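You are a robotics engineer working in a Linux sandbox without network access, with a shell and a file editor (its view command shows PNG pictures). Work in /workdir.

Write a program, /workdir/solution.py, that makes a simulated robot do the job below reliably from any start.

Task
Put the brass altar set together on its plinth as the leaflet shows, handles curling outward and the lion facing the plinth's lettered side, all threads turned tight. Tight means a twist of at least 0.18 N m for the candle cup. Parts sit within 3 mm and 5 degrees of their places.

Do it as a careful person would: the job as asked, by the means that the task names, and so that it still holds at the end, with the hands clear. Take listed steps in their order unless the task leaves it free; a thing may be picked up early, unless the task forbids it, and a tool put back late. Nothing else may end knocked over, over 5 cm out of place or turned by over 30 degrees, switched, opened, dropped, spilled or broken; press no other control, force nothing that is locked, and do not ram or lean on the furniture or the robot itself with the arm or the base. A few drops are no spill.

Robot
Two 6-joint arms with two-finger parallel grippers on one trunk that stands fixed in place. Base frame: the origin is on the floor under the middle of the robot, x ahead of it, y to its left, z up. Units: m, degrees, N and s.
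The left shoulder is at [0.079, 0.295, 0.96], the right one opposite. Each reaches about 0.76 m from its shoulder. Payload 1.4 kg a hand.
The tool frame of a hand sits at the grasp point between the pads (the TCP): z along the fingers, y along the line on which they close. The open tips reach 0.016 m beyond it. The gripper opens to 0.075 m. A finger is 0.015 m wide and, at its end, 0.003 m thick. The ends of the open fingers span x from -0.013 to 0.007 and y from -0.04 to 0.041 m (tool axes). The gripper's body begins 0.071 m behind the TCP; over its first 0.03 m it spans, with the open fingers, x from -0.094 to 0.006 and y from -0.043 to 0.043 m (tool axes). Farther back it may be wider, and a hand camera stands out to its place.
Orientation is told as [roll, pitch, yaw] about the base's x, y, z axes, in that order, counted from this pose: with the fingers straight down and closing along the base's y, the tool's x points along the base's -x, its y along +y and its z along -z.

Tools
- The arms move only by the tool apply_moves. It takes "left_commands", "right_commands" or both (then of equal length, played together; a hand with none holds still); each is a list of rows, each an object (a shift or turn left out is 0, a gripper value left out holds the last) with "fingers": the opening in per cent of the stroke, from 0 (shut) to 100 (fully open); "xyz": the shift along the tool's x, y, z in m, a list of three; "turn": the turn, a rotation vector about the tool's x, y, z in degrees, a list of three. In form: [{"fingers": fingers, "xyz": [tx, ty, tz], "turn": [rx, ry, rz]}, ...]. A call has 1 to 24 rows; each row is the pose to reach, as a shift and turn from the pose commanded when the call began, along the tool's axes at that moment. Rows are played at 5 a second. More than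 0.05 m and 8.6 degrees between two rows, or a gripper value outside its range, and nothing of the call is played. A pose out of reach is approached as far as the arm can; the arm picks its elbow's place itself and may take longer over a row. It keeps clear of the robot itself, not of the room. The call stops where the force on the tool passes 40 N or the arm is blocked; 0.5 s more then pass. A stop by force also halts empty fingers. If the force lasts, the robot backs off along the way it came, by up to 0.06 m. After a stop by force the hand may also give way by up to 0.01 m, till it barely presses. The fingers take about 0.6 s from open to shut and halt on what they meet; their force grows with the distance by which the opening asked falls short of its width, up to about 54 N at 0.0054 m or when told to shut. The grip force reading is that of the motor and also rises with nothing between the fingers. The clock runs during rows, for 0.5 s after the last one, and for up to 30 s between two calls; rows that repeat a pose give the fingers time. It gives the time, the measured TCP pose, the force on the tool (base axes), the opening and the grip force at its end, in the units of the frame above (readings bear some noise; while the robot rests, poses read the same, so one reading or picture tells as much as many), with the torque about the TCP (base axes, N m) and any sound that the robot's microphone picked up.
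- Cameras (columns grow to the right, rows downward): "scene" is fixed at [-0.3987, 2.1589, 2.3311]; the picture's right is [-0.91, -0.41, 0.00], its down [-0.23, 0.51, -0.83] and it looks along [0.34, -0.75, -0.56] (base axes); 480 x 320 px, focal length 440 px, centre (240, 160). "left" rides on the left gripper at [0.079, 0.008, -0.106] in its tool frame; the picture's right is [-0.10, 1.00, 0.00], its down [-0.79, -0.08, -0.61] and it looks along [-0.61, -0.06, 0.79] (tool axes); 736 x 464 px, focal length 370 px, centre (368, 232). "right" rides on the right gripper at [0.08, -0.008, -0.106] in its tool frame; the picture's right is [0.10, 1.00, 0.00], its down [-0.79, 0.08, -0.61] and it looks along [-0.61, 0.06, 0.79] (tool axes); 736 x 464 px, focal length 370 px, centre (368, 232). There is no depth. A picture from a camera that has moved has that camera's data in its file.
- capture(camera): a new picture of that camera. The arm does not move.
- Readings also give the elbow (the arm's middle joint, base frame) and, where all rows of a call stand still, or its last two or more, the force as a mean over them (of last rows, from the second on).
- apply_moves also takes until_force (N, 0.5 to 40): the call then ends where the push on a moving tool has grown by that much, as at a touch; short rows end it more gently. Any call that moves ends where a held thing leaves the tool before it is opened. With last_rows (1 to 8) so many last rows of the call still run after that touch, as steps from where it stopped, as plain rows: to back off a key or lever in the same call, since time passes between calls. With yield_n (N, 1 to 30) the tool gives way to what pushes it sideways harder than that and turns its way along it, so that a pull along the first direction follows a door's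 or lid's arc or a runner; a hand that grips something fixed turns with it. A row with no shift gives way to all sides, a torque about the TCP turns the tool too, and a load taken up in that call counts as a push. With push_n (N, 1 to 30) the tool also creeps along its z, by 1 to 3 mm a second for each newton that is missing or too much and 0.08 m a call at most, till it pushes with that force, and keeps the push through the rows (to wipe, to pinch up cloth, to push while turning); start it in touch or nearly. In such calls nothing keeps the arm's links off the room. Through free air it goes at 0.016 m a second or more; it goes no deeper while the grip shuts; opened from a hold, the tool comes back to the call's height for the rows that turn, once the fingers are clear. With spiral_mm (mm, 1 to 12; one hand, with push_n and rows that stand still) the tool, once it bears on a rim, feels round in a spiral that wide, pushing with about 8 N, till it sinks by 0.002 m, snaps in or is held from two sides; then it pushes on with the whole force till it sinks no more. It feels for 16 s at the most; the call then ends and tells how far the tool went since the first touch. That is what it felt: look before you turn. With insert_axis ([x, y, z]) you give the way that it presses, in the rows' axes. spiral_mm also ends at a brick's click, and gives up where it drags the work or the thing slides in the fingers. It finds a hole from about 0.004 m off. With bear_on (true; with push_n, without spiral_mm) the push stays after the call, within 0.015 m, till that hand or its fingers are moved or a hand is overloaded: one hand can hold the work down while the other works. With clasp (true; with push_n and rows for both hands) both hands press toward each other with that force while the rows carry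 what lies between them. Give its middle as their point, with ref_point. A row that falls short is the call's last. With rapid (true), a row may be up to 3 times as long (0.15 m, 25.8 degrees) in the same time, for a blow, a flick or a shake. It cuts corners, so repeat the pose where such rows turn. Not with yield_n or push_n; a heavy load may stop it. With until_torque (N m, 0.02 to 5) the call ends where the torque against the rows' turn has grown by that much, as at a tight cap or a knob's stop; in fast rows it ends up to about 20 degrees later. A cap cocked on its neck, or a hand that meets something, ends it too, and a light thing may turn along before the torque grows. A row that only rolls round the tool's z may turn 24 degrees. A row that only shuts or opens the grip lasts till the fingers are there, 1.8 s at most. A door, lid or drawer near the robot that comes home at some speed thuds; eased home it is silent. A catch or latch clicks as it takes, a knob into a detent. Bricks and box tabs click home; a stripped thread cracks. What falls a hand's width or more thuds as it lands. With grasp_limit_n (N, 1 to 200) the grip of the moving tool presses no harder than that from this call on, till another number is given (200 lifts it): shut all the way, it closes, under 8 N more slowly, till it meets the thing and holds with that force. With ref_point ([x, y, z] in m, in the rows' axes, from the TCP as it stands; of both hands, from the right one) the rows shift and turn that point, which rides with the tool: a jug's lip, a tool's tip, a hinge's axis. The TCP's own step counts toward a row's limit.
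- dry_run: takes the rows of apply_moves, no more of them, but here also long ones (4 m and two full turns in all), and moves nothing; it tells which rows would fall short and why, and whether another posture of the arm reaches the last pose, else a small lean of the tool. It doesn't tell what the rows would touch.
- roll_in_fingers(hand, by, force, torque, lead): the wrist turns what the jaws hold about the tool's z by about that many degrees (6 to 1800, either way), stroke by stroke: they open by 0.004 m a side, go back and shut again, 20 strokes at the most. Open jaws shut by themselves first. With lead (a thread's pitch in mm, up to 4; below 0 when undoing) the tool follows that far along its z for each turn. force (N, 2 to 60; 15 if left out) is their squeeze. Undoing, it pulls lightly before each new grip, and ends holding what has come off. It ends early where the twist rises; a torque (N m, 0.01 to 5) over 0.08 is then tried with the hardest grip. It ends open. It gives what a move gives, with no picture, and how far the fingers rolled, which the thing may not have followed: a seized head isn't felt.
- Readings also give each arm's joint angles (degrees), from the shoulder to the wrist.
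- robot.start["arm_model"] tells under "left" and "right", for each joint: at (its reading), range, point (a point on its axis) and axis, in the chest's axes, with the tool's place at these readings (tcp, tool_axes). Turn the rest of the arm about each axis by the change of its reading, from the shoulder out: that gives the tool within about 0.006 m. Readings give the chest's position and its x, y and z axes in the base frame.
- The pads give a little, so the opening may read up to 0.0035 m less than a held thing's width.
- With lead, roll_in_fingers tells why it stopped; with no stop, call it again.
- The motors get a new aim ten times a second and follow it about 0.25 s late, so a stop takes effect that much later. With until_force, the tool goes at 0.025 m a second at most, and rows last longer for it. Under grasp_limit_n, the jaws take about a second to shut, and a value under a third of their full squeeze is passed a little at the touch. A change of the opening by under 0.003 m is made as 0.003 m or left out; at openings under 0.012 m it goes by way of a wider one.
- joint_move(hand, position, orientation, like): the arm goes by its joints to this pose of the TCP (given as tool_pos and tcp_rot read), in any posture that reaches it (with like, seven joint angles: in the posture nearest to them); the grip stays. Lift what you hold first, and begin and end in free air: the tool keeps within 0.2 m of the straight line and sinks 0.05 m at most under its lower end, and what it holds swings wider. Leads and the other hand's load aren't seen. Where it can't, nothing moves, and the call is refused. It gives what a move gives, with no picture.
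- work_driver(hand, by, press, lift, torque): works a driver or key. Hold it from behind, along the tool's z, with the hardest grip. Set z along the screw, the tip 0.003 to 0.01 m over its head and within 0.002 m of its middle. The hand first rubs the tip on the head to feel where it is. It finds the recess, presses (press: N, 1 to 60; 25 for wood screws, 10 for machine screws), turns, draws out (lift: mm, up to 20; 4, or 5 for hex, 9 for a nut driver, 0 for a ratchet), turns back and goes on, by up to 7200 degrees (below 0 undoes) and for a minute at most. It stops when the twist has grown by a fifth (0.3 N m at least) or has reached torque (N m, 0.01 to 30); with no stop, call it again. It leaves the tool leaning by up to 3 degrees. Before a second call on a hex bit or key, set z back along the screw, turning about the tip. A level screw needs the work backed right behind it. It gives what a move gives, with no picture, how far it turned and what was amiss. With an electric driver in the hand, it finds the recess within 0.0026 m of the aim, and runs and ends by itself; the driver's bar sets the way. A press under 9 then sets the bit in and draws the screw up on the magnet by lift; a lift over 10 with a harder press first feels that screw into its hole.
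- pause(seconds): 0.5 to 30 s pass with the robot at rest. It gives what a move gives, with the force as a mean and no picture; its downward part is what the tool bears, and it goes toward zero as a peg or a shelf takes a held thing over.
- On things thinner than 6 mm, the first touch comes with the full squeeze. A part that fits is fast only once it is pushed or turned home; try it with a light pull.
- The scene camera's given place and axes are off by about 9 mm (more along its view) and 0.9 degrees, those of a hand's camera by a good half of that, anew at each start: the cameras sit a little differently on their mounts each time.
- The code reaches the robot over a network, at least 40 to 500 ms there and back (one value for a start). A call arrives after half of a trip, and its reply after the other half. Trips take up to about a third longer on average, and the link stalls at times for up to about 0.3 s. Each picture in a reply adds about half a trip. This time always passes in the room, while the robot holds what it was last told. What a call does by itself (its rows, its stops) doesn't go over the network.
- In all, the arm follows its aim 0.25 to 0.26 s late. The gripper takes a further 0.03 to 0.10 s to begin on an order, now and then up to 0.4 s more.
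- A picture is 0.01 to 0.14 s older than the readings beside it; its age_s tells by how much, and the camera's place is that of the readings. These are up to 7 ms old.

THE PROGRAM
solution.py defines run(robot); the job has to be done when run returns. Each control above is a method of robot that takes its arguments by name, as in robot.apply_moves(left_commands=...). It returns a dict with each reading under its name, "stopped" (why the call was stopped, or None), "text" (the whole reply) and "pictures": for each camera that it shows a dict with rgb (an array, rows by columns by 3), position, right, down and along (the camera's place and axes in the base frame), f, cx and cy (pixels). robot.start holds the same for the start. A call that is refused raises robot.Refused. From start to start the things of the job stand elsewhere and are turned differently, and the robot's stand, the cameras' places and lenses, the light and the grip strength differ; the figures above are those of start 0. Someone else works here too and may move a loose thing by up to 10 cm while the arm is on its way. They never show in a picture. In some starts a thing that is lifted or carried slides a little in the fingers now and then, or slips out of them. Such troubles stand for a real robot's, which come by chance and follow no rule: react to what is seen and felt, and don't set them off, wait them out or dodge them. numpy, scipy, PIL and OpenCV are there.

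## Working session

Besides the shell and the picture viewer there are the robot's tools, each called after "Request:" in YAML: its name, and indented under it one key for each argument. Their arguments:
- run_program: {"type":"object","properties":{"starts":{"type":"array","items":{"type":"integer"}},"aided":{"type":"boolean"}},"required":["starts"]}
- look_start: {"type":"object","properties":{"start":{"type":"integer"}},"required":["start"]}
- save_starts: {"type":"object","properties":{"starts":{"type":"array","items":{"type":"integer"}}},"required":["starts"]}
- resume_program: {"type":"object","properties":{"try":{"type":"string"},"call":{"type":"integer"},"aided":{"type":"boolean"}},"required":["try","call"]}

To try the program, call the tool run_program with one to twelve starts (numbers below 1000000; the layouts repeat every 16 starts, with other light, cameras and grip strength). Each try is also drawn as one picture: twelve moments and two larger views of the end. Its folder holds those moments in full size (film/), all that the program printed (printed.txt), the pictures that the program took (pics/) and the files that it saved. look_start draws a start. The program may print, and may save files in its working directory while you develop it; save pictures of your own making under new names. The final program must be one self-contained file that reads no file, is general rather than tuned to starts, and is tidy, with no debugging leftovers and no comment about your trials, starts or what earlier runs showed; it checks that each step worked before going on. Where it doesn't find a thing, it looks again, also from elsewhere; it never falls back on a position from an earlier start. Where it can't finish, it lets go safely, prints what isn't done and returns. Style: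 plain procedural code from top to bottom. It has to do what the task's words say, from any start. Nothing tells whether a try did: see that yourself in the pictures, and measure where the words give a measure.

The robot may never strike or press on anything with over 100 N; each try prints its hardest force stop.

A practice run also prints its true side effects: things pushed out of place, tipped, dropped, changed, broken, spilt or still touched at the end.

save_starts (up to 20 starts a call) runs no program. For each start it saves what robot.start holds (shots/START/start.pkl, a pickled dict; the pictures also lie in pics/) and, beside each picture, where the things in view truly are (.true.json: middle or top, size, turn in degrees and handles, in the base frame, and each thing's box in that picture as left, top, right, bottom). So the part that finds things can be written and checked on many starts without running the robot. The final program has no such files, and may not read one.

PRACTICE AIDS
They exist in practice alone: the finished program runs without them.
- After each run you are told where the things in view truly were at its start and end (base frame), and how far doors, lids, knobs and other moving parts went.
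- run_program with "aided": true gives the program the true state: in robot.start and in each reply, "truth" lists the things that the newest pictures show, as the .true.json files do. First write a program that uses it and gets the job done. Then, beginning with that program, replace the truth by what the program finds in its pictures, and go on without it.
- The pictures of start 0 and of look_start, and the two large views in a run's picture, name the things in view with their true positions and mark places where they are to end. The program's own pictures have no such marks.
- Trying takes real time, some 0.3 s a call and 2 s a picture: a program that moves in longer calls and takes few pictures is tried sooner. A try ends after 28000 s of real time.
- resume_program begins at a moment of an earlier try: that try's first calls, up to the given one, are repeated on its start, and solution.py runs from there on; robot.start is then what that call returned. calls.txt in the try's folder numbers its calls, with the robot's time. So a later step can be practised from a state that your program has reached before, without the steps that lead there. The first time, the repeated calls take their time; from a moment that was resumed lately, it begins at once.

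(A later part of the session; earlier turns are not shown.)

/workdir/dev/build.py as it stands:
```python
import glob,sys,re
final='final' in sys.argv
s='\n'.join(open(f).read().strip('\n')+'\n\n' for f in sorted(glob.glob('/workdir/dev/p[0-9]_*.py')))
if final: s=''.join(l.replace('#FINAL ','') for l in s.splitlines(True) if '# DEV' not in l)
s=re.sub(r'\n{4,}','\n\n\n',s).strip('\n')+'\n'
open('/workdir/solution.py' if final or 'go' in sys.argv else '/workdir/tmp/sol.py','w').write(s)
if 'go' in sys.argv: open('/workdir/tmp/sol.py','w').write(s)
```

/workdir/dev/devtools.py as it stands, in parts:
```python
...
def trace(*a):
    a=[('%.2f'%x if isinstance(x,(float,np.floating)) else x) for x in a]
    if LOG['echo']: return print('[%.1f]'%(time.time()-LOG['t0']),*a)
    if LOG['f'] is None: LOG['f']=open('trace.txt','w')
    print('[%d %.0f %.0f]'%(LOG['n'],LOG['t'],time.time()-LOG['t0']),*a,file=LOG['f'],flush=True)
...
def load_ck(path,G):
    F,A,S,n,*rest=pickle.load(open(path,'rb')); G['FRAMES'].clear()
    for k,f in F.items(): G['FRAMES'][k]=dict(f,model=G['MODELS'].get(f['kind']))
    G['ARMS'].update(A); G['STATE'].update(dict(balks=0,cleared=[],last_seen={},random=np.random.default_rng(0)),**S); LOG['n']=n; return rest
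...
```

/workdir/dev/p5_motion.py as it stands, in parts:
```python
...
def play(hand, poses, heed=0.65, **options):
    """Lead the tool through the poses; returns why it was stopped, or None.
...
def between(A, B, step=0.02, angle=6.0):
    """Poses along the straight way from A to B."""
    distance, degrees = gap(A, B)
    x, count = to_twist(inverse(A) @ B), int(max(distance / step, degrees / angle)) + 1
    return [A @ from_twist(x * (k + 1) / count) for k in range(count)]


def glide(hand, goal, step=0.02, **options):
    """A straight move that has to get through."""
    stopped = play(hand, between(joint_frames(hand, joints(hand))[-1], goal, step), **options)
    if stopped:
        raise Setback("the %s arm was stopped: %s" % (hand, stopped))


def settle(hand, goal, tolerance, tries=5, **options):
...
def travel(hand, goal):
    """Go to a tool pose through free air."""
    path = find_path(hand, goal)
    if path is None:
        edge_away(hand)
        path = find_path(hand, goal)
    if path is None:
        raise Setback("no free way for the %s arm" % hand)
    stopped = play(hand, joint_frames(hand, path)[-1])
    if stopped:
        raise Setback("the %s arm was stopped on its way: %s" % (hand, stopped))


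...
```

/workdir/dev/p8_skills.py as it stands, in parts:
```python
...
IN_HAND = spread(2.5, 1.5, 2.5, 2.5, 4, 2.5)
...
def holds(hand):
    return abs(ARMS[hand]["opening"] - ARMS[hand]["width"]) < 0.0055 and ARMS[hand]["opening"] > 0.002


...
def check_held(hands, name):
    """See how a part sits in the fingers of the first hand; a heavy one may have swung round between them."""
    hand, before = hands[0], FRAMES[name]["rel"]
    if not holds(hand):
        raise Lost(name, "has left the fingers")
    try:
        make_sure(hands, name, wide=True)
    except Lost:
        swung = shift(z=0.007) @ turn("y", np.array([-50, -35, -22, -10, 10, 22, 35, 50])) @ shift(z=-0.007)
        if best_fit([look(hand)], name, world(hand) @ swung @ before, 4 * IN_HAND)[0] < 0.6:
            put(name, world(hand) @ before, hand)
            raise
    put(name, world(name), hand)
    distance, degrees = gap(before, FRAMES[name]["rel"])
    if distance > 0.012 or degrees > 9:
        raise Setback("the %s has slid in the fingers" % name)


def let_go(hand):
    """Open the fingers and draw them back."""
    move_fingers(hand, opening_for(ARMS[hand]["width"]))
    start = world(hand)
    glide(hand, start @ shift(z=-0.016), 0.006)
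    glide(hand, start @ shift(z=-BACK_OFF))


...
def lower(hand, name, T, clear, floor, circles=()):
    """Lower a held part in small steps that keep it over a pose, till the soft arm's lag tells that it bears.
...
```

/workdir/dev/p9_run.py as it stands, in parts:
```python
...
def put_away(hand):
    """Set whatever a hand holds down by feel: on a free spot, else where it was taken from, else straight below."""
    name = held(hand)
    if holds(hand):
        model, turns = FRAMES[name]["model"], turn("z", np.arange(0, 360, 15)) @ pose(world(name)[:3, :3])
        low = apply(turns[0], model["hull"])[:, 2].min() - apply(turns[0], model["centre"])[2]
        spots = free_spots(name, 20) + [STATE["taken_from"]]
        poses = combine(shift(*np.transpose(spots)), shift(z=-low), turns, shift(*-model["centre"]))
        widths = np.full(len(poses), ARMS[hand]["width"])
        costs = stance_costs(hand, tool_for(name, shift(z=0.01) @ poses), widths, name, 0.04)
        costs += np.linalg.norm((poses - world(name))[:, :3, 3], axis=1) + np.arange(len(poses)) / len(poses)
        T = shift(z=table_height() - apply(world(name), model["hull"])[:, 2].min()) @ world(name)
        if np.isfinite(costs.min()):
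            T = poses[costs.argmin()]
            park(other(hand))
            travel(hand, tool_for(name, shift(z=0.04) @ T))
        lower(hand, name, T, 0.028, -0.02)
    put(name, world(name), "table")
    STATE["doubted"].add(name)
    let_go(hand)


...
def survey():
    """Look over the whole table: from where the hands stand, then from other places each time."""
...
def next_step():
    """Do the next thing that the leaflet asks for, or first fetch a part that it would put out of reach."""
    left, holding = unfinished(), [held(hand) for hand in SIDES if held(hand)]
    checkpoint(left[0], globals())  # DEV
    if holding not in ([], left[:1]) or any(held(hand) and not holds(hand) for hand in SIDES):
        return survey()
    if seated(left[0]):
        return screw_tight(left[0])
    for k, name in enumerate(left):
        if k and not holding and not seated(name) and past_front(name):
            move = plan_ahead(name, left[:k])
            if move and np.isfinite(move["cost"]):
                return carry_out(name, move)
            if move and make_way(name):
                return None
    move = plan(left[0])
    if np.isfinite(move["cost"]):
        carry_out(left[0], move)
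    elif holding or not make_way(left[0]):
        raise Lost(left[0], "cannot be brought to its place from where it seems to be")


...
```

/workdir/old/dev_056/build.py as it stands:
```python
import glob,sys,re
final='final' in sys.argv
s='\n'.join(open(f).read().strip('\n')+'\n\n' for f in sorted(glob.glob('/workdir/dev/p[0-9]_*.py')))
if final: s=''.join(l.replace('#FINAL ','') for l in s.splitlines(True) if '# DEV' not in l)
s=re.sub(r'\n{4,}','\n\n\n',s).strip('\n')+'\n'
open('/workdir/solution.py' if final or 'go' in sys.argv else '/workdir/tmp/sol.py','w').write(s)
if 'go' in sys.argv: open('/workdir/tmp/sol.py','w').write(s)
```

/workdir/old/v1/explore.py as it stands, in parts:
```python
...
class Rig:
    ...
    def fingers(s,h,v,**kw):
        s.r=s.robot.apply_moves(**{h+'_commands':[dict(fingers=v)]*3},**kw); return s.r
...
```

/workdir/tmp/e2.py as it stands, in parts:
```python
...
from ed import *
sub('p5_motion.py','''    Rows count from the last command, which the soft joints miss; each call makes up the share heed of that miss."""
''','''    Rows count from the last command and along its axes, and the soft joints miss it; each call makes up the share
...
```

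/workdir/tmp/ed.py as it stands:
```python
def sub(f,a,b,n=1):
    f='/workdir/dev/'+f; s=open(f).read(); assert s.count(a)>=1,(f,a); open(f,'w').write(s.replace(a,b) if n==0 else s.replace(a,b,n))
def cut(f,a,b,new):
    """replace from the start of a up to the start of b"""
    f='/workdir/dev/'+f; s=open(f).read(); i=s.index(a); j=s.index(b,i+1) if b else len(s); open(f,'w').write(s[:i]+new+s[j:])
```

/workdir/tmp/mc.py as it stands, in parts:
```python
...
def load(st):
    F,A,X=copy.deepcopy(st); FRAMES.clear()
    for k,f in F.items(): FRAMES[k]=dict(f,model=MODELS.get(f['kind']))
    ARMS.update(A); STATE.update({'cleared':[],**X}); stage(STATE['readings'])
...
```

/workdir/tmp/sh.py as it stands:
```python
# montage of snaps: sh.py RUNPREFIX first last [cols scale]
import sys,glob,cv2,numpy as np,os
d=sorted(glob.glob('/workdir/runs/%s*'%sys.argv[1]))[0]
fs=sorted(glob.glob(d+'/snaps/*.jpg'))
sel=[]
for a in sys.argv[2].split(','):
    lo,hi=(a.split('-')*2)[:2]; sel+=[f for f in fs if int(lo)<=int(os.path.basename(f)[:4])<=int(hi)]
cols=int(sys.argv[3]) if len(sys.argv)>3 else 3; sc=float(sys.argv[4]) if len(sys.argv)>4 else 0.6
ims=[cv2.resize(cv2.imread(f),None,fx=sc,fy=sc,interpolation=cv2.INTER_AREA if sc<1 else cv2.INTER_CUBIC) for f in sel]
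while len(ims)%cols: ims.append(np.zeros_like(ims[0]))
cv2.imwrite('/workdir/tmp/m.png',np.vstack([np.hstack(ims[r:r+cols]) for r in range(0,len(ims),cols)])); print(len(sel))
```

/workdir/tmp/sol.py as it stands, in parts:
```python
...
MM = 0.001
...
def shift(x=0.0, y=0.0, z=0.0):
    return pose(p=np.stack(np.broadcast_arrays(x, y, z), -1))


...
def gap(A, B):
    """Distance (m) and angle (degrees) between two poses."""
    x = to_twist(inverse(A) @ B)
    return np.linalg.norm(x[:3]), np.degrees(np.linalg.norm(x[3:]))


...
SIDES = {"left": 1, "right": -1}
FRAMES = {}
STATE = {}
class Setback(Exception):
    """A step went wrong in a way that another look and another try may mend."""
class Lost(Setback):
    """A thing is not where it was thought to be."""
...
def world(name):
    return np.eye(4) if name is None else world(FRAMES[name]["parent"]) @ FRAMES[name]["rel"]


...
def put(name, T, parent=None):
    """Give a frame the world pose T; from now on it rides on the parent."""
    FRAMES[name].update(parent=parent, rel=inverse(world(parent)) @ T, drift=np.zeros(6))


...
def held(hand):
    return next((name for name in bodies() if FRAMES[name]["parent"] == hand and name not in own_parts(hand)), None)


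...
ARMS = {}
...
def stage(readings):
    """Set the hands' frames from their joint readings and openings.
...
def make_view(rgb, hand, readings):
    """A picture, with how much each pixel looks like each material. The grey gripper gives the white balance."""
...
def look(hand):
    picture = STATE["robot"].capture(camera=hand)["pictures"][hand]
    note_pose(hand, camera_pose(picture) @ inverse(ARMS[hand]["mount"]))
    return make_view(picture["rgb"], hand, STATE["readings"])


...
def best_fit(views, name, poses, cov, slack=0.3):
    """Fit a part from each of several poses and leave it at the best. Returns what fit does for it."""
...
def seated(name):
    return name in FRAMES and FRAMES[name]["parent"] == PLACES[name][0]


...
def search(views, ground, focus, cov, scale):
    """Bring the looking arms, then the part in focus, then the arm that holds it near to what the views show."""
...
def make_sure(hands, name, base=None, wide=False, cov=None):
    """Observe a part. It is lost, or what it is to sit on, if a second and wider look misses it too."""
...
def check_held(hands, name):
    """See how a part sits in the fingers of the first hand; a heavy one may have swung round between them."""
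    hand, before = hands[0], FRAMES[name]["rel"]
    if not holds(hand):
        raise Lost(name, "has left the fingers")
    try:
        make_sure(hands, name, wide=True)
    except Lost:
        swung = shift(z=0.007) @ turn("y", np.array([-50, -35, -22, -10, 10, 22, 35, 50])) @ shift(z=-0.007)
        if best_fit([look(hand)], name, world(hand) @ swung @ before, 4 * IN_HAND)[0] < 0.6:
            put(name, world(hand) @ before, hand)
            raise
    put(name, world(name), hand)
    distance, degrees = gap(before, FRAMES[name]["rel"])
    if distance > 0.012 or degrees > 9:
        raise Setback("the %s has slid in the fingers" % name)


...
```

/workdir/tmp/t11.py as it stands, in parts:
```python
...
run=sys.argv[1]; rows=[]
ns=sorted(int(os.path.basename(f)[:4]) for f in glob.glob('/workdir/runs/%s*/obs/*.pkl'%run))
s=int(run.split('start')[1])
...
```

View /workdir/tmp/m.png

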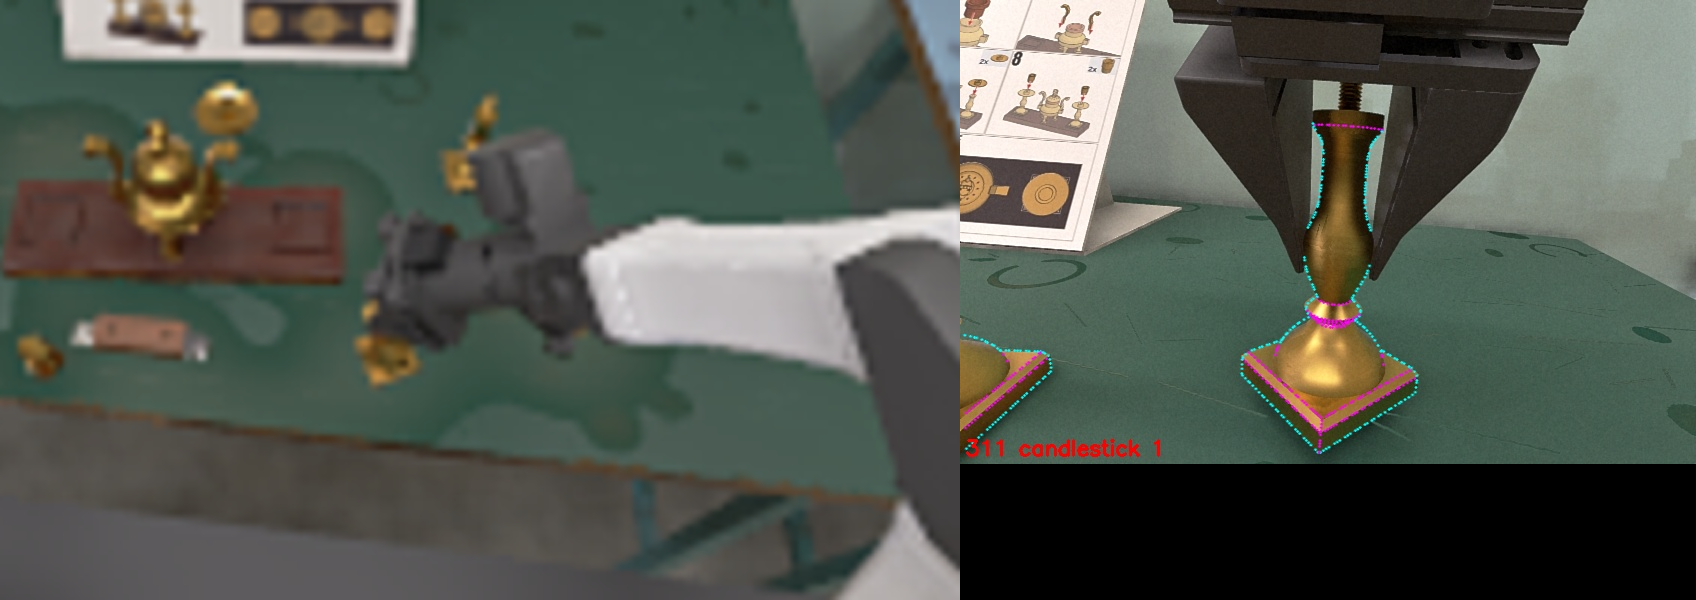

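```bash
cd /workdir && cat > tmp/t56.py <<'EOF'
import glob,re,os
for d in sorted(glob.glob('runs/04[4-9]_*')+glob.glob('runs/05*')):
    if not os.path.exists(d+'/trace.txt') or not os.path.exists(d+'/calls.log'): continue
    calls={}
    for l in open(d+'/calls.log'):
        m=re.match(r'(\d+) (\w+) (\d+) (\[.*?\]) (\[.*?\]) (\[.*?\]) ([\d.e-]+) ?(.*)',l)
        if m: calls[int(m[1])]=(m[2],m[4],float(m[7]),m[8])
    last=None;closed=None
    for l in open(d+'/trace.txt'):
        m=re.match(r'\[(\d+) ',l)
        if not m: continue
        n=int(m[1])
        if ' MOVE ' in l: last=l.split('MOVE ')[1].strip(); hand='left' if ' left ' in l else 'right'
        if ' closed ' in l: closed=l.split('closed ')[1].split()[0]
        if 'SETBACK' in l and re.search('left the|slid|fell short|fingers|met some|stopped',l):
            ks=[k for k in sorted(calls) if k<=n and calls[k][0]==hand][-2:]
            print(d[5:],n,last[:44],'| closed',closed,'| open',[round(1e3*calls[k][2],1) for k in ks],calls[ks[-1]][1],'|',re.sub(r'stopped in row \d+ \(\w+ hand\): ','',l.split('SETBACK')[1].strip())[-75:][:60].replace('; the commanded pose is now the measured one',''))
EOF
python3 tmp/t56.py | cut -c1-210
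```

```text
044_start39 204 handle 2 left table 3.23 8.00 10.14 10.08 | closed 6.60 | open [6.6, 0.0] [3.6, 0.1, -0.8] | y: the held thing left the tool; the commanded pose is now t
044_start40 378 candlestick 1 right place 0.51 15.60 30.17 3 | closed 21.80 | open [31.7, 31.7] [3.2, 2.2, 0.9] | the fingers did not close on the candlestick 1
044_start44 661 candle cup 2 left place 0.53 29.50 29.22 55. | closed 28.60 | open [29.2, 0.0] [2.9, -0.5, -1.3] | y: the held thing left the tool; the commanded pose is now t
044_start50 330 candlestick 2 right place 1.16 24.00 70.08 7 | closed 22.80 | open [22.8, 0.0] [1.4, 0.9, 0.1] | y: the held thing left the tool; the commanded pose is now t
044_start50 667 candle cup 2 left table 1.28 29.50 16.17 16. | closed 28.80 | open [29.6, 0.0] [2.9, 0.4, 0.0] | y: the held thing left the tool; the commanded pose is now t
046_start43 90 censer left other hand 3.00 14.80 71.75 39.8 | closed 56.40 | open [30.6, 30.6] [-0.1, 0.1, -1.0] | the censer has slid in the fingers
046_start43 95 censer right place 0.23 57.00 44.25 69.36 | closed 56.40 | open [56.4, 56.4] [-2.5, -4.3, -3.8] | the censer has slid in the fingers
047_start47 352 lid left place 0.51 58.00 30.00 29.87 | closed 56.40 | open [56.4, 0.0] [-1.9, -0.5, -0.7] | y: the held thing left the tool; the commanded pose is now t
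047_start52 123 censer left place 0.27 57.00 40.00 39.97 | closed 54.60 | open [54.6, 54.6] [-2.8, 1.9, -4.1] | the censer has slid in the fingers
047_start54 378 candlestick 1 right place 0.54 25.00 40.11 4 | closed 24.90 | open [24.9, 21.0] [0.8, 0.6, -0.1] | the candlestick 1 has slid in the fingers
047_start59 222 handle 2 left place 2.26 10.00 19.81 69.77 | closed 9.20 | open [9.2, 7.6] [0.7, 0.0, -0.8] | the handle 2 has slid in the fingers
048_start60 48 censer left place 0.03 57.00 39.79 40.00 | closed 54.60 | open [54.6, 54.6] [-2.4, 0.2, -5.1] | the censer has slid in the fingers
048_start60 90 ash cup left place 0.18 58.00 35.02 35.00 | closed 55.60 | open [55.6, 0.0] [-1.2, -0.3, -0.5] | y: the held thing left the tool; the commanded pose is now t
048_start60 221 handle 1 left other hand 2.03 8.00 1.19 46.2 | closed 56.90 | open [15.5, 15.5] [1.5, -0.9, 0.6] | the left arm was stopped on its way: it fell short of its ai
048_start60 296 handle 2 left place 2.14 9.00 9.55 80.36 | closed 8.00 | open [8.0, 0.0] [0.4, -0.2, -1.7] | y: the held thing left the tool; the commanded pose is now t
048_start60 637 drip pan 2 right place 0.69 23.80 50.03 50.0 | closed 22.70 | open [22.7, 0.0] [-0.1, -0.2, -1.1] | y: the held thing left the tool; the commanded pose is now t
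048_start62 39 drip pan 2 left table 1.70 23.80 39.91 40.00 | closed 22.70 | open [22.7, 0.0] [1.4, -1.3, -0.6] | d: the held thing left the tool; the commanded pose is now t
048_start62 294 handle 2 left place 2.37 9.00 9.74 80.28 | closed 8.20 | open [8.2, 9.0] [1.0, -1.2, -2.0] | the handle 2 has slid in the fingers
048_start62 295 handle 2 left table 2.36 9.00 9.55 7.43 | closed 8.20 | open [9.0, 0.0] [0.5, -1.0, -0.1] | y: the held thing left the tool; the commanded pose is now t
048_start62 558 drip pan 1 left place 0.27 23.80 35.00 34.79 | closed 22.50 | open [22.5, 0.0] [-1.1, -0.2, -0.1] | y: the held thing left the tool; the commanded pose is now t
048_start67 160 handle 1 left other hand 3.19 8.00 40.20 56. | closed 6.50 | open [6.5, 0.0] [5.5, -3.0, -0.2] | the handle 1 has left the fingers
049_start67 206 censer left table 1.09 57.00 39.44 40.00 | closed 56.70 | open [56.4, 0.0] [1.9, -0.8, 0.3] | y: the held thing left the tool; the commanded pose is now t
049_start67 313 censer left place 0.12 57.00 29.69 29.93 | closed 55.60 | open [55.6, 55.6] [3.0, -0.3, -1.8] | the censer has slid in the fingers
050_start67 777 candle cup 1 left table 1.27 29.50 26.00 26. | closed 28.90 | open [28.9, 0.0] [-1.3, 1.6, 0.1] | y: the held thing left the tool; the commanded pose is now t
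051_start68 392 drip pan 1 right place 0.35 23.80 45.01 44.9 | closed 22.40 | open [22.4, 0.0] [3.2, 0.1, -0.4] | y: the held thing left the tool; the commanded pose is now t
051_start68 690 candle cup 2 left place 0.16 29.50 44.37 34. | closed 29.20 | open [29.2, 0.0] [-0.4, 0.6, -2.2] | d: the held thing left the tool; the commanded pose is now t
051_start68 811 candle cup 2 left place 0.17 29.50 44.37 35. | closed 28.60 | open [28.6, 28.6] [-0.5, -0.2, 0.5] | the candle cup 2 has slid in the fingers
051_start69 76 ash cup left place 0.18 58.00 35.16 35.00 | closed 57.00 | open [57.0, 0.0] [1.1, 1.2, -0.2] | d: the held thing left the tool; the commanded pose is now t
051_start69 120 ash cup left place 0.18 58.00 35.00 34.52 | closed 55.20 | open [55.2, 0.0] [-0.3, -0.5, 0.4] | y: the held thing left the tool; the commanded pose is now t
051_start70 400 candlestick 2 left place 1.60 24.00 79.99 80 | closed 23.20 | open [23.2, 23.2] [-2.2, -0.2, -1.5] | the candlestick 2 has slid in the fingers
051_start73 228 lid left table 1.08 20.00 30.04 30.00 | closed 17.50 | open [17.5, 17.5] [0.4, 0.6, -1.6] | the lid has slid in the fingers
051_start73 230 lid left table 1.08 20.00 29.98 26.40 | closed 17.50 | open [17.0, 0.0] [-1.5, 0.3, -0.5] | y: the held thing left the tool; the commanded pose is now t
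051_start76 44 censer left place 0.03 57.00 39.81 40.00 | closed 54.70 | open [54.7, 0.0] [0.9, -0.3, 0.2] | y: the held thing left the tool; the commanded pose is now t
051_start76 161 ash cup left place 0.18 58.00 35.00 34.92 | closed 55.80 | open [55.8, 0.0] [0.1, 1.0, -0.4] | d: the held thing left the tool; the commanded pose is now t
051_start76 207 ash cup left place 0.18 58.00 35.00 34.68 | closed 55.50 | open [55.5, 0.0] [1.1, 1.1, -0.1] | y: the held thing left the tool; the commanded pose is now t
051_start76 915 drip pan 2 right place 0.69 23.80 50.00 49.9 | closed 22.70 | open [22.7, 0.0] [-1.1, 0.2, -1.7] | d: the held thing left the tool; the commanded pose is now t
051_start76 1001 candle cup 1 right place 0.30 29.50 14.70 64 | closed 29.10 | open [29.8, 0.0] [0.1, -0.7, -0.1] | y: the held thing left the tool; the commanded pose is now t
051_start77 503 drip pan 1 right place 0.31 23.80 40.42 40.1 | closed 23.00 | open [23.0, 0.0] [-1.0, -0.5, -0.6] | y: the held thing left the tool; the commanded pose is now t
051_start79 141 handle 2 left table 6.38 7.00 30.19 30.19 | closed 5.60 | open [5.6, 0.0] [0.3, 0.4, -0.2] | y: the held thing left the tool; the commanded pose is now t
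051_start83 422 candlestick 2 right place 1.49 24.00 80.01 7 | closed 22.80 | open [22.8, 22.8] [-0.2, -0.3, -1.8] | the right arm was stopped on its way: it fell short of its a
051_start83 423 candlestick 2 right place 0.54 24.00 80.09 7 | closed 22.80 | open [22.8, 22.8] [-0.3, 0.3, 4.3] | the right arm was stopped on its way: it fell short of its a
056_start81 158 handle 1 left other hand 2.44 8.00 30.30 60. | closed 6.20 | open [6.2, 0.0] [0.2, 0.8, -1.3] | d: the held thing left the tool; the commanded pose is now t
056_start81 380 candlestick 1 right place 0.64 25.00 50.00 4 | closed 24.70 | open [24.7, 21.3] [0.4, -0.4, 0.2] | the candlestick 1 has slid in the fingers
056_start84 97 censer left place 0.25 57.00 40.00 39.93 | closed 54.50 | open [54.5, 54.5] [-2.6, 3.0, -4.6] | the censer has slid in the fingers
056_start86 421 candlestick 2 left place 1.55 24.00 80.17 80 | closed 23.10 | open [23.1, 23.1] [-2.2, -0.1, -2.2] | the candlestick 2 has slid in the fingers
056_start87 296 lid left place 0.14 20.00 50.00 49.94 | closed 17.50 | open [17.5, 0.0] [-2.2, 0.2, -0.3] | y: the held thing left the tool; the commanded pose is now t
056_start87 458 drip pan 1 right place 0.32 23.80 40.00 39.8 | closed 22.20 | open [22.2, 0.0] [-1.4, 1.8, -0.7] | y: the held thing left the tool; the commanded pose is now t
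056_start90 78 censer left place 0.21 57.00 29.78 30.00 | closed 56.30 | open [56.2, 56.2] [-2.1, 1.2, -4.2] | the censer has slid in the fingers
056_start90 469 drip pan 1 right place 0.28 23.80 35.00 34.9 | closed 23.00 | open [23.0, 0.0] [-2.1, -0.7, 0.3] | y: the held thing left the tool; the commanded pose is now t
056_start91 312 candlestick 1 right place 0.53 25.00 40.16 4 | closed 24.80 | open [24.8, 23.2] [-2.3, -1.2, 9.1] | the right arm was stopped on its way: it fell short of its a
056_start91 313 candlestick 1 right place 0.03 25.00 45.48 3 | closed 24.80 | open [23.2, 22.9] [-0.7, 1.1, 12.7] | the right arm was stopped on its way: it fell short of its a
056_start91 314 candlestick 1 right place 0.03 25.00 46.07 3 | closed 24.80 | open [22.9, 22.9] [0.9, 3.1, 16.4] | the right arm was stopped on its way: it fell short of its a
056_start91 322 candlestick 1 right place 0.03 25.00 46.07 3 | closed 24.80 | open [23.2, 23.2] [-6.6, -0.1, 29.5] | the candlestick 1 met something on its way down
056_start99 44 handle 1 left table 4.84 8.00 40.04 40.25 | closed 6.60 | open [6.6, 0.0] [-0.2, 0.1, 0.7] | y: the held thing left the tool; the commanded pose is now t
056_start99 347 lid left place 0.04 20.00 29.96 29.85 | closed 17.50 | open [17.5, 0.0] [-2.4, -0.5, -1.3] | y: the held thing left the tool; the commanded pose is now t
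```

```bash
cd /workdir && grep -n "def best_fit" -A22 dev/*.py | cut -d: -f2- | cut -c1-160; grep -n "def spread" -A4 dev/*.py | cut -c1-160; grep -n "holds(" dev/*.py | cut -c1-170; grep -n '"width"\]' dev/*.py | cut -c1-170
```

```text
171:def best_fit(views, name, poses, cov, slack=0.3):
dev/p6_scene.py-172-    """Fit a part from each of several poses and leave it at the best. Returns what fit does for it."""
dev/p6_scene.py-173-    results, parent = [], FRAMES[name]["parent"]

dev/p6_scene.py-175-        put(name, T, parent)
 cov}, tries=300, rounds=5)
 cov}, slack=slack)[name]
dev/p6_scene.py-178-        results.append((found[0] + found[2], found, world(name)))
 result[0])
dev/p6_scene.py-180-    put(name, T, parent)
dev/p6_scene.py-181-    return found
dev/p6_scene.py-182-
dev/p6_scene.py-183-

dev/p6_scene.py-185-    """Tell the front of the lid and of the censer from their other sides."""
 np.arange(0, 360, 30), "censer": np.array([0, 180])}.get(name)

dev/p6_scene.py-188-        best_fit(views, name, world(name) @ turn("z", turns), spread(1.5, 1.5, 1.5, 0.5, 0.5, 8))
dev/p6_scene.py-189-
dev/p6_scene.py-190-

dev/p6_scene.py-192-    """Kinds and poses of missing parts that would account for patches in the views, the likeliest first."""
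dev/p6_scene.py-193-    guesses, wanted = [], {PARTS[name] for name in missing()}
dev/p3_frames.py:49:def spread(x, y, z, rx, ry, rz):
dev/p3_frames.py-50-    """The covariance of a pose from its spreads in mm and degrees."""
dev/p3_frames.py-51-    return np.diag(np.r_[np.array([x, y, z]) * MM, np.radians([rx, ry, rz])] ** 2)
dev/p3_frames.py-52-
dev/p3_frames.py-53-
dev/p8_skills.py:84:def holds(hand):
dev/p8_skills.py:108:    if not holds(hand):
dev/p8_skills.py:136:    if not holds(hand):
dev/p8_skills.py:275:        if not holds(hand):
dev/p9_run.py:13:    if holds(hand):
dev/p9_run.py:167:    if holding not in ([], left[:1]) or any(held(hand) and not holds(hand) for hand in SIDES):
dev/p7_plan.py:233:        extra = (inverse(FRAMES[name]["rel"]), ARMS[holder]["width"], 0.0)
dev/p8_skills.py:85:    return abs(ARMS[hand]["opening"] - ARMS[hand]["width"]) < 0.0055 and ARMS[hand]["opening"] > 0.002
dev/p8_skills.py:105:    ARMS[hand]["width"] = width
dev/p8_skills.py:111:    ARMS[hand]["width"] = max(width, ARMS[hand]["opening"])
dev/p8_skills.py:120:    approach(hand, name, lambda: world(name) @ grasp, grip["width"])
dev/p8_skills.py:121:    grip_on(hand, name, grip["width"])
dev/p8_skills.py:153:    move_fingers(hand, opening_for(ARMS[hand]["width"]))
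dev/p9_run.py:18:        widths = np.full(len(poses), ARMS[hand]["width"])
dev/p9_run.py:117:    trace("MOVE", name, hand, move["to"], move["cost"], 1e3 * move["grip"]["width"], 180 - lean(world(name) @ move["grip"]["grasp"]), 180 - lean(move["p
```

```bash
cd /workdir && awk -F'[][ ]' '$2>=374 && $2<=392' runs/056_start81/trace.txt | cut -c1-330 | head -24; awk '$1>=374 && $1<=384' runs/056_start81/calls.log | cut -c1-160; echo; awk -F'[][ ]' '$2>=372 && $2<=384' runs/047_start54/trace.txt | cut -c1-330 | head -14; grep -h "MOVE candlestick" runs/05[16]_*/trace.txt runs/04[78]_*/trace.txt | awk '{print $10}' | sort | uniq -c; python3 tmp/sh.py 056_start81 374-386 3 0.6
```

```text
[374 570 1517]   see [1.33] candlestick 2 0.73/286 candlestick 1 0.77/321 [-0.33  0.18  0.12  0.01  0.01 -0.01] [-0.19  0.4   0.   -0.16  0.15 -0.22]
[377 573 1521] grasp error [-0.48  0.81 -0.54 -0.07 -0.23  0.05]
[378 574 1522] closed 24.70 25.00 58.00
[380 576 1525]   see [0.52 1.22] candlestick 2 0.72/293 candlestick 1 0.73/295 [-0.28  0.24  0.21  0.14  0.03 -0.01] [14.03  0.36  7.63 -2.65 -2.35 -1.95]
[380 576 1525] SETBACK the candlestick 1 has slid in the fingers
[380 576 1525] CK candlestick 1
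[380 576 1525] MOVE candlestick 1 right place 0.11 25.00 48.40 47.91
[381 581 1532]   miss right 296.00 7.74 1.76 2.36
[381 581 1533]   watch 1.85 0.36 [-0.34  0.78  0.53] 0.02
[382 586 1539]   miss left 401.61 2.91 0.47 0.50
[384 586 1558]   see [1.5 1.5] censer 0.73/202 ash cup 0.03/1 handle 1 0.98/181 handle 2 0.59/19 lid 0.83/198 candlestick 2 0.85/238 drip pan 1 0.89/32 drip pan 2 0.93/42 candle cup 1 0.96/68 candlestick 1 0.85/396 plinth 0.82/102 rings 0.79/132 [-0.03  0.35  0.27  0.1   0.23 -0.49] [-0.16  0.17 -0.16 -0.08  0.4   0.01] [ 0.62  
[387 592 1576]   see [1.51] censer 0.62/193 handle 1 0.99/199 handle 2 0.70/7 lid 0.82/199 candlestick 2 0.86/245 drip pan 1 0.86/33 drip pan 2 0.93/42 candle cup 1 0.96/68 candlestick 1 0.87/393 plinth 0.75/103 rings 0.81/127 [ 0.02  0.28  0.3   0.13  0.25 -0.45] [-0.16  0.19 -0.17 -0.07  0.39 -0.02] [-0.02 -0.05 -0.08 -0.13  0
[387 592 1577]   lower [-2.18 -0.77 16.48] 0.00 0.87 [-1.6, -1.6, -1.9]
[388 596 1582]   lower [-0.46  0.02 14.58] 0.09 0.49 [-0.8, 0.8, -1.1]
[389 597 1583]   lower [-1.68 -0.59 11.86] -0.67 0.55 [-1.9, -1.6, -2.4]
[390 598 1585]   lower [0.11 0.49 9.61] -0.59 0.12 [2.7, 1.9, -3.1]
[391 599 1586]   lower [-0.28  0.12  7.02] -0.88 0.12 [2.3, 2.2, -2.4]
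[392 600 1587]   lower [-0.29  0.41  5.22] -0.68 0.12 [0.7, -0.2, -3.2]
375 right 1 [-4.0, -1.1, 0.4] [0.03, -0.02, -0.01] [8.0, 62.6, 0.0, 59.4, 11.1, 81.1, -10.8] 0.0416 
376 right 2 [-5.2, -0.2, 1.0] [0.03, 0.02, 0.04] [8.2, 65.7, 0.0, 55.1, 12.2, 81.1, -10.8] 0.0416 
377 right 1 [1.3, 0.1, 0.3] [-0.01, 0.03, 0.05] [8.4, 67.2, 0.0, 53.1, 12.6, 81.4, -10.6] 0.0416 
378 right 1 [1.5, -0.7, 2.3] [0.07, 0.03, 0.04] [8.4, 67.0, 0.0, 53.6, 12.0, 81.5, -10.7] 0.0247 
379 right 4 [0.4, -0.4, 0.2] [-0.04, -0.04, -0.01] [8.4, 65.1, 0.0, 52.5, 16.6, 81.5, -10.7] 0.0213 
381 right 16 [2.5, 1.2, -3.4] [-0.01, 0.04, 0.03] [40.9, 57.3, 0.0, 54.9, 27.1, 110.9, 16.8] 0.0211 
382 left 18 [-0.1, -0.1, 0.3] [0.02, 0.01, 0.03] [4.5, 5.8, 0.0, 126.4, 14.5, 62.0, -92.4] 0.0361 

[374 554 1414] grasp error [-0.5   0.35  0.64  0.23  0.01  0.01]
[375 555 1415] closed 24.90 25.00 51.80
[377 556 1419]   see [0.47 0.5  0.5  0.5 ] candlestick 2 0.80/158 candlestick 1 0.17/241 [ 0.07  0.13  0.13  0.05 -0.05 -0.01] [-9.52  1.13 -3.12  1.93  9.76 -4.05]
[378 556 1424]   see [0.47 0.5  0.51 1.3 ] candlestick 2 0.78/161 candlestick 1 0.80/287 [ 0.07  0.14  0.13  0.04 -0.06  0.  ] [21.93 -0.81  5.76  0.83 -1.36  0.32]
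[378 556 1424] SETBACK the candlestick 1 has slid in the fingers
[378 556 1424] CK candlestick 1
[378 556 1424] MOVE candlestick 1 right place 0.08 25.00 39.22 38.42
[379 562 1432]   watch 1.42 0.25 [-0.52  0.72  0.47] 0.01
[382 570 1461]   see [1.44 1.43 1.44 1.43] censer 0.59/204 ash cup 0.77/10 handle 1 0.84/66 handle 2 0.53/9 lid 0.60/14 candlestick 2 0.79/30 drip pan 2 0.91/76 candle cup 1 0.83/68 candlestick 1 0.84/444 plinth 0.93/149 rings 0.73/93 [-0.03  0.03  0.29  0.23  0.27 -0.2 ] [-0.43  0.18  0.02  0.07  0.   -0.29] [ 0.32 -0.04  1.07 
     11 15.60
     26 24.00
     68 25.00
4
```

View /workdir/tmp/m.png

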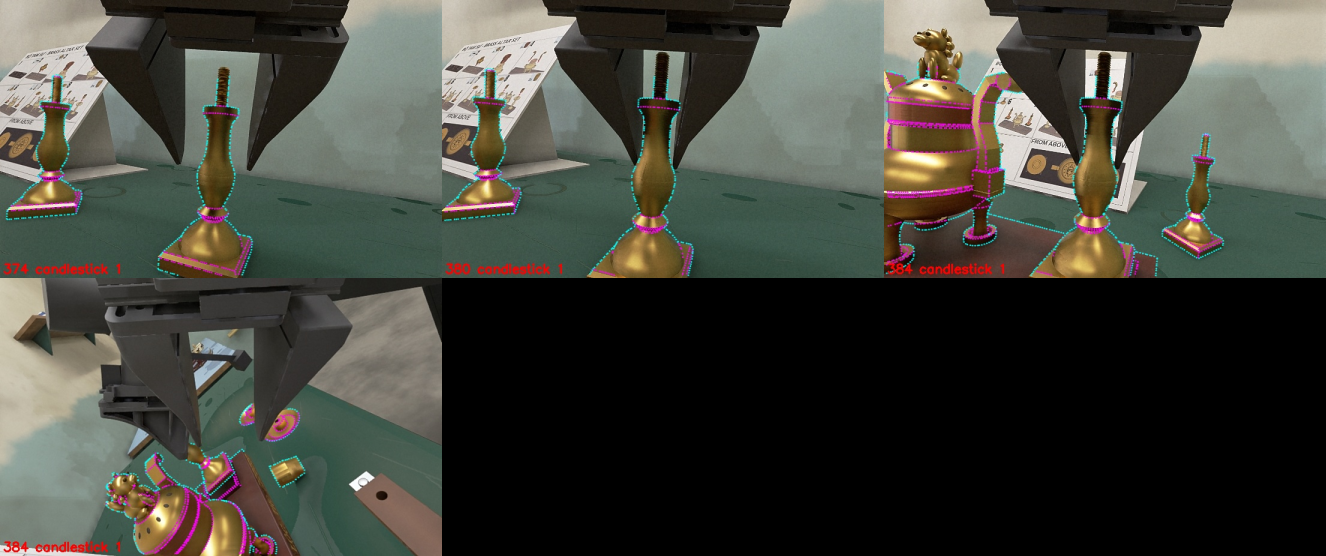

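```bash
cd /workdir && cat > tmp/e57.py <<'EOF'
import sys; sys.path.insert(0,'tmp')
from ed import *
sub('p8_skills.py','''def holds(hand):
    return abs(ARMS[hand]["opening"] - ARMS[hand]["width"]) < 0.0055 and ARMS[hand]["opening"] > 0.002
''','''def holds(hand):
    """Whether there is something between the shut fingers."""
    return ARMS[hand]["opening"] > 0.002
''')
sub('p8_skills.py','''    if not holds(hand):
        let_go(hand)
''','''    if not holds(hand) or abs(ARMS[hand]["opening"] - width) > 0.0055:
        let_go(hand)
''')
sub('p8_skills.py','''    """See how a part sits in the fingers of the first hand; a heavy one may have swung round between them."""''',
'''    """See how a part sits in the fingers of the first hand; it may have swung round or slid down between them."""''')
sub('p8_skills.py','''        if best_fit([look(hand)], name, world(hand) @ swung @ before, 4 * IN_HAND)[0] < 0.6:
''','''        poses = np.concatenate([world(hand) @ swung, shift(z=-np.arange(15, 56, 8) * MM) @ world(hand)]) @ before
        if best_fit([look(hand)], name, poses, 4 * IN_HAND)[0] < 0.6:
''')
sub('p8_skills.py','''    put(name, world(name), hand)
    distance, degrees''','''    put(name, world(name), hand)
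    ARMS[hand]["width"] = max(ARMS[hand]["width"], ARMS[hand]["opening"])
    distance, degrees''')
sub('p5_motion.py','''    """Go to a tool pose through free air."""''','''    """Go to a tool pose through free air. A load that is stopped may hang lower than is thought, and is raised."""''')
sub('p5_motion.py','''    if stopped:
        raise Setback("the %s arm was stopped on its way''','''    if stopped:
        if held(hand):
            play(hand, between(world(hand), shift(z=0.035) @ world(hand), 0.012), heed=0)
        raise Setback("the %s arm was stopped on its way''')
sub('p9_run.py','''        return survey()
    if seated(left[0]):''','''        return survey()
    if holding:
        check_held([FRAMES[left[0]]["parent"]], left[0])
    if seated(left[0]):''')
sub('p9_run.py','''widths, name, 0.04)''','''widths, name, 0.05)''')
sub('p9_run.py','''shift(z=0.04) @ T))
        lower(hand, name, T, 0.028, -0.02)''','''shift(z=0.06) @ T))
        lower(hand, name, T, 0.048, -0.02)''')
EOF
python3 tmp/e57.py && python3 dev/build.py && grep -n "def held" -A4 dev/*.py && grep -n "^def look(" -A12 dev/*.py && ls tmp/*.py | tr '\n' ' ' | cut -c1-900; grep -l "obs/" tmp/*.py | tail -3
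```

```text
dev/p3_frames.py:71:def held(hand):
dev/p3_frames.py-72-    return next((name for name in bodies() if FRAMES[name]["parent"] == hand and name not in own_parts(hand)), None)
dev/p3_frames.py-73-
dev/p3_frames.py-74-
dev/p3_frames.py-75-def table_height():
dev/p4_vision.py:34:def look(hand):
dev/p4_vision.py-35-    picture = STATE["robot"].capture(camera=hand)["pictures"][hand]
dev/p4_vision.py-36-    note_pose(hand, camera_pose(picture) @ inverse(ARMS[hand]["mount"]))
dev/p4_vision.py-37-    return make_view(picture["rgb"], hand, STATE["readings"])
dev/p4_vision.py-38-
dev/p4_vision.py-39-
dev/p4_vision.py-40-def each(views):
dev/p4_vision.py-41-    """Go through views with the arms set as they stood for each, and leave them as they stand now."""
dev/p4_vision.py-42-    try:
dev/p4_vision.py-43-        for view in views:
dev/p4_vision.py-44-            q, opening = view["readings"][view["hand"]]
dev/p4_vision.py-45-            stage({**view["readings"], view["hand"]: (q + np.degrees(view["slack"]), opening)})
dev/p4_vision.py-46-            yield view
tmp/a.py tmp/c4.py tmp/col.py tmp/crops.py tmp/e1.py tmp/e2.py tmp/e3.py tmp/e57.py tmp/ed.py tmp/exp.py tmp/f1.py tmp/f2.py tmp/fs.py tmp/h.py tmp/kinfit.py tmp/mc.py tmp/mont.py tmp/sh.py tmp/sol.py tmp/sol_a.py tmp/sol_b.py tmp/store.py tmp/sv.py tmp/t1.py tmp/t10.py tmp/t11.py tmp/t12.py tmp/t13.py tmp/t14.py tmp/t2.py tmp/t20.py tmp/t21.py tmp/t22.py tmp/t23.py tmp/t24.py tmp/t25.py tmp/t25d.py tmp/t26.py tmp/t27.py tmp/t3.py tmp/t30.py tmp/t31.py tmp/t32.py tmp/t33.py tmp/t4.py tmp/t40.py tmp/t41.py tmp/t42.py tmp/t43.py tmp/t44.py tmp/t45.py tmp/t5.py tmp/t50.py tmp/t51.py tmp/t52.py tmp/t53.py tmp/t54.py tmp/t55.py tmp/t56.py tmp/t6.py tmp/t7.py tmp/t8.py tmp/t9.py tmp/truth.py tmp/unused.py tmp/z.py 
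tmp/t11.py
tmp/t50.py
```

```bash
cd /workdir && cat tmp/t50.py | head -20; cat > tmp/t57.py <<'EOF'
# check_held when the stick hangs lower than believed
import sys,glob,cv2; sys.path.insert(0,'tmp')
from mc import *
import mc
done=0
for d in sorted(glob.glob('runs/056_*')+glob.glob('runs/051_*'))[int(sys.argv[1])::2]:
    seen=set()
    for f in sorted(glob.glob(d+'/obs/*.pkl')):
        F,A,X,n,vs,focus,(wide,cov)=pickle.load(open(f,'rb'))
        if not focus.startswith('candlestick') or F[focus]['parent'] not in SIDES or focus in seen: continue
        h=F[focus]['parent']; w=round(A[h]['width']*1e3)
        if w==25: continue
        if len(vs)<int(sys.argv[2]): continue
        seen.add(focus)
        def setup():
            devtools.load_ck(f,vars(S)); stage(STATE['readings'])
        ims={v[1]:(cv2.imdecode(v[0],1),v[2]) for v in vs}
        S.look=lambda hand: make_view(ims[hand][0],hand,ims[hand][1])
        hands=[v[1] for v in vs]
        setup()
        try: S.check_held(hands,focus)
        except Setback: pass
        ref=FRAMES[focus]['rel'].copy(); out=[]
        for dz in ((45,30) if w==24 else (26,)):
            setup(); put(focus,shift(z=dz*MM)@world(h)@ref,h); t0=time.time()
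            try: S.check_held(hands,focus); r='silent'
            except Lost as e: r='LOST'
            except Setback as e: r='slid'
            g=gap(ref,FRAMES[focus]['rel']); out.append('%d: %s %.1fmm %.1fdeg %.0fs'%(dz,r,1e3*g[0],g[1],time.time()-t0))
        print(f[5:],w,len(vs),' | '.join(out),flush=True)
EOF
cp tmp/sol.py tmp/sol_b.py; (SOL=tmp/sol_b.py timeout 420 python3 tmp/t57.py 0 1 > tmp/o1.txt 2>&1 &); SOL=tmp/sol_b.py timeout 420 python3 tmp/t57.py 1 2 > tmp/o2.txt 2>&1; sleep 2; cat tmp/o1.txt tmp/o2.txt
```

```text
import sys; sys.path.insert(0,'tmp')
from mc import *
devtools.load_ck('runs/049_start67/obs/0313.pkl',vars(S)); stage(STATE['readings']); put('censer',world('left')@shift(0.0087,0.0008,0.0168)@FRAMES['censer']['rel'],'left')
name='censer'; hand='left'
print(FRAMES[name]['parent'], FRAMES['ash cup']['parent'], FRAMES[name]['rel'], lean(world(name)))
print(free_spots(name,20))
model, turns = FRAMES[name]["model"], turn("z", np.arange(0, 360, 15)) @ pose(world(name)[:3, :3])
low = apply(turns[0], model["hull"])[:, 2].min() - apply(turns[0], model["centre"])[2]
poses = combine(shift(*np.transpose(free_spots(name, 20))), shift(z=-low), turns, shift(*-model["centre"]))
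print(poses.shape, low, poses[0])
widths = np.full(len(poses), ARMS[hand]["width"])
costs = stance_costs(hand, tool_for(name, shift(z=0.01) @ poses), widths, name, 0.04)
print(np.isfinite(costs).sum())
051_start70/obs/0394.pkl 24 1 45: slid 1.3mm 0.9deg 5s | 30: slid 1.0mm 0.6deg 4s
051_start74/obs/0400.pkl 24 1 45: slid 0.7mm 0.4deg 5s | 30: slid 0.7mm 0.4deg 5s
051_start77/obs/0415.pkl 24 1 45: slid 0.5mm 0.3deg 14s | 30: slid 2.2mm 1.4deg 13s
056_start82/obs/0353.pkl 24 1 45: slid 1.0mm 1.0deg 12s | 30: slid 0.9mm 0.2deg 13s
056_start85/obs/0326.pkl 24 1 45: slid 1.7mm 1.3deg 6s | 30: slid 1.7mm 1.3deg 6s
056_start87/obs/0416.pkl 24 1 45: slid 1.0mm 0.6deg 5s | 30: slid 1.5mm 1.0deg 7s
056_start89/obs/0306.pkl 16 1 26: silent 22.3mm 4.0deg 2s
056_start91/obs/0419.pkl 17 1 26: slid 4.0mm 0.7deg 7s
051_start69/obs/0454.pkl 24 2 45: slid 1.2mm 1.9deg 27s | 30: slid 1.1mm 1.7deg 28s
051_start71/obs/0351.pkl 24 2 45: slid 0.4mm 0.5deg 24s | 30: slid 0.8mm 0.6deg 21s
051_start73/obs/0347.pkl 16 2 26: slid 0.2mm 0.0deg 11s
051_start76/obs/0750.pkl 17 2 26: slid 6.0mm 2.2deg 10s
051_start79/obs/0698.pkl 16 2 26: slid 10.2mm 1.5deg 7s
051_start83/obs/0427.pkl 24 2 45: slid 1.0mm 0.5deg 10s | 30: slid 1.0mm 0.5deg 8s
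056_start81/obs/0423.pkl 24 2 45: slid 0.6mm 0.5deg 8s | 30: slid 1.3mm 2.3deg 8s
056_start86/obs/0421.pkl 24 2 45: slid 2.8mm 1.0deg 9s | 30: slid 2.7mm 0.7deg 10s
056_start90/obs/0434.pkl 24 2 45: slid 0.3mm 0.5deg 13s | 30: slid 0.4mm 0.4deg 12s
056_start99/obs/0478.pkl 24 2 45: slid 1.5mm 1.0deg 9s | 30: slid 0.9mm 0.8deg 12s
```

```bash
cd /workdir && cat > tmp/e58.py <<'EOF'
import sys; sys.path.insert(0,'tmp')
from ed import *
sub('p8_skills.py','''    hand, before = hands[0], FRAMES[name]["rel"]
    if not holds(hand):
        raise Lost(name, "has left the fingers")
    try:
        make_sure(hands, name, wide=True)
''','''    hand, before, opening = hands[0], FRAMES[name]["rel"], ARMS[hands[0]]["opening"]
    if not holds(hand):
        raise Lost(name, "has left the fingers")
    try:
        if opening < ARMS[hand]["width"] - 0.0055:
            raise Lost(name, "is no longer held where it was gripped")
        make_sure(hands, name, wide=True)
''')
sub('p8_skills.py','''    ARMS[hand]["width"] = max(ARMS[hand]["width"], ARMS[hand]["opening"])
    distance''','''    ARMS[hand]["width"] = np.clip(ARMS[hand]["width"], opening, opening + 0.0035)
    distance''')
EOF
grep -c "no longer held" dev/p8_skills.py; python3 tmp/e58.py && python3 dev/build.py && grep -n "^def check_held" -A26 dev/p8_skills.py
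sed -e 's/if w==25: continue/if w>20: continue/' -e 's/setup(); put(focus,shift(z=dz/setup(); ARMS[h]["width"]=0.025; put(focus,shift(z=dz/' -e "s/glob.glob('runs\/051_\*')/glob.glob('runs\/051_*')+glob.glob('runs\/04[78]_*')/" tmp/t57.py > tmp/t58.py
cp tmp/sol.py tmp/sol_b.py; (SOL=tmp/sol_b.py timeout 300 python3 tmp/t58.py 0 1 > tmp/o1.txt 2>&1 &); SOL=tmp/sol_b.py timeout 300 python3 tmp/t58.py 1 1 > tmp/o2.txt 2>&1; sleep 8; cat tmp/o1.txt tmp/o2.txt; cat tmp/res.sh; ls runs/056_start91/ck
```

```text
0
134:def check_held(hands, name):
135-    """See how a part sits in the fingers of the first hand; it may have swung round or slid down between them."""
136-    hand, before, opening = hands[0], FRAMES[name]["rel"], ARMS[hands[0]]["opening"]
137-    if not holds(hand):
138-        raise Lost(name, "has left the fingers")
139-    try:
140-        if opening < ARMS[hand]["width"] - 0.0055:
141-            raise Lost(name, "is no longer held where it was gripped")
142-        make_sure(hands, name, wide=True)
143-    except Lost:
144-        swung = shift(z=0.007) @ turn("y", np.array([-50, -35, -22, -10, 10, 22, 35, 50])) @ shift(z=-0.007)
145-        poses = np.concatenate([world(hand) @ swung, shift(z=-np.arange(15, 56, 8) * MM) @ world(hand)]) @ before
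146-        if best_fit([look(hand)], name, poses, 4 * IN_HAND)[0] < 0.6:
147-            put(name, world(hand) @ before, hand)
148-            raise
149-    put(name, world(name), hand)
150-    ARMS[hand]["width"] = np.clip(ARMS[hand]["width"], opening, opening + 0.0035)
151-    distance, degrees = gap(before, FRAMES[name]["rel"])
152-    if distance > 0.012 or degrees > 9:
153-        raise Setback("the %s has slid in the fingers" % name)
154-
155-
156-def let_go(hand):
157-    """Open the fingers and draw them back."""
158-    move_fingers(hand, opening_for(ARMS[hand]["width"]))
159-    start = world(hand)
160-    glide(hand, start @ shift(z=-0.016), 0.006)
047_start41/obs/0364.pkl 17 1 26: slid 1.3mm 0.4deg 3s
047_start47/obs/0732.pkl 17 1 26: slid 1.2mm 0.4deg 3s
048_start63/obs/0385.pkl 16 1 26: slid 0.6mm 0.8deg 2s
056_start89/obs/0306.pkl 16 1 26: slid 1.3mm 0.2deg 2s
056_start91/obs/0419.pkl 17 1 26: slid 4.0mm 0.7deg 2s
047_start54/obs/0453.pkl 16 1 26: slid 0.3mm 0.3deg 2s
048_start57/obs/0304.pkl 16 1 26: slid 0.5mm 0.1deg 3s
048_start60/obs/0468.pkl 16 1 26: slid 4.3mm 0.4deg 2s
051_start73/obs/0342.pkl 16 1 26: slid 0.4mm 0.1deg 2s
051_start76/obs/0744.pkl 17 1 26: slid 4.6mm 2.1deg 2s
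051_start79/obs/0693.pkl 16 1 26: slid 0.7mm 1.0deg 2s
# res.sh RUN CALL : prepare resume
ls /workdir/runs/$1*/ck/$(printf %04d $2).pkl > /workdir/tmp/resume.txt; cat /workdir/tmp/resume.txt; python3 /workdir/dev/build.py go
0028.pkl
0063.pkl
0101.pkl
0150.pkl
0180.pkl
0211.pkl
0257.pkl
0297.pkl
0312.pkl
0313.pkl
0406.pkl
0470.pkl
0517.pkl
0567.pkl
0613.pkl
0654.pkl
0751.pkl
0792.pkl
```

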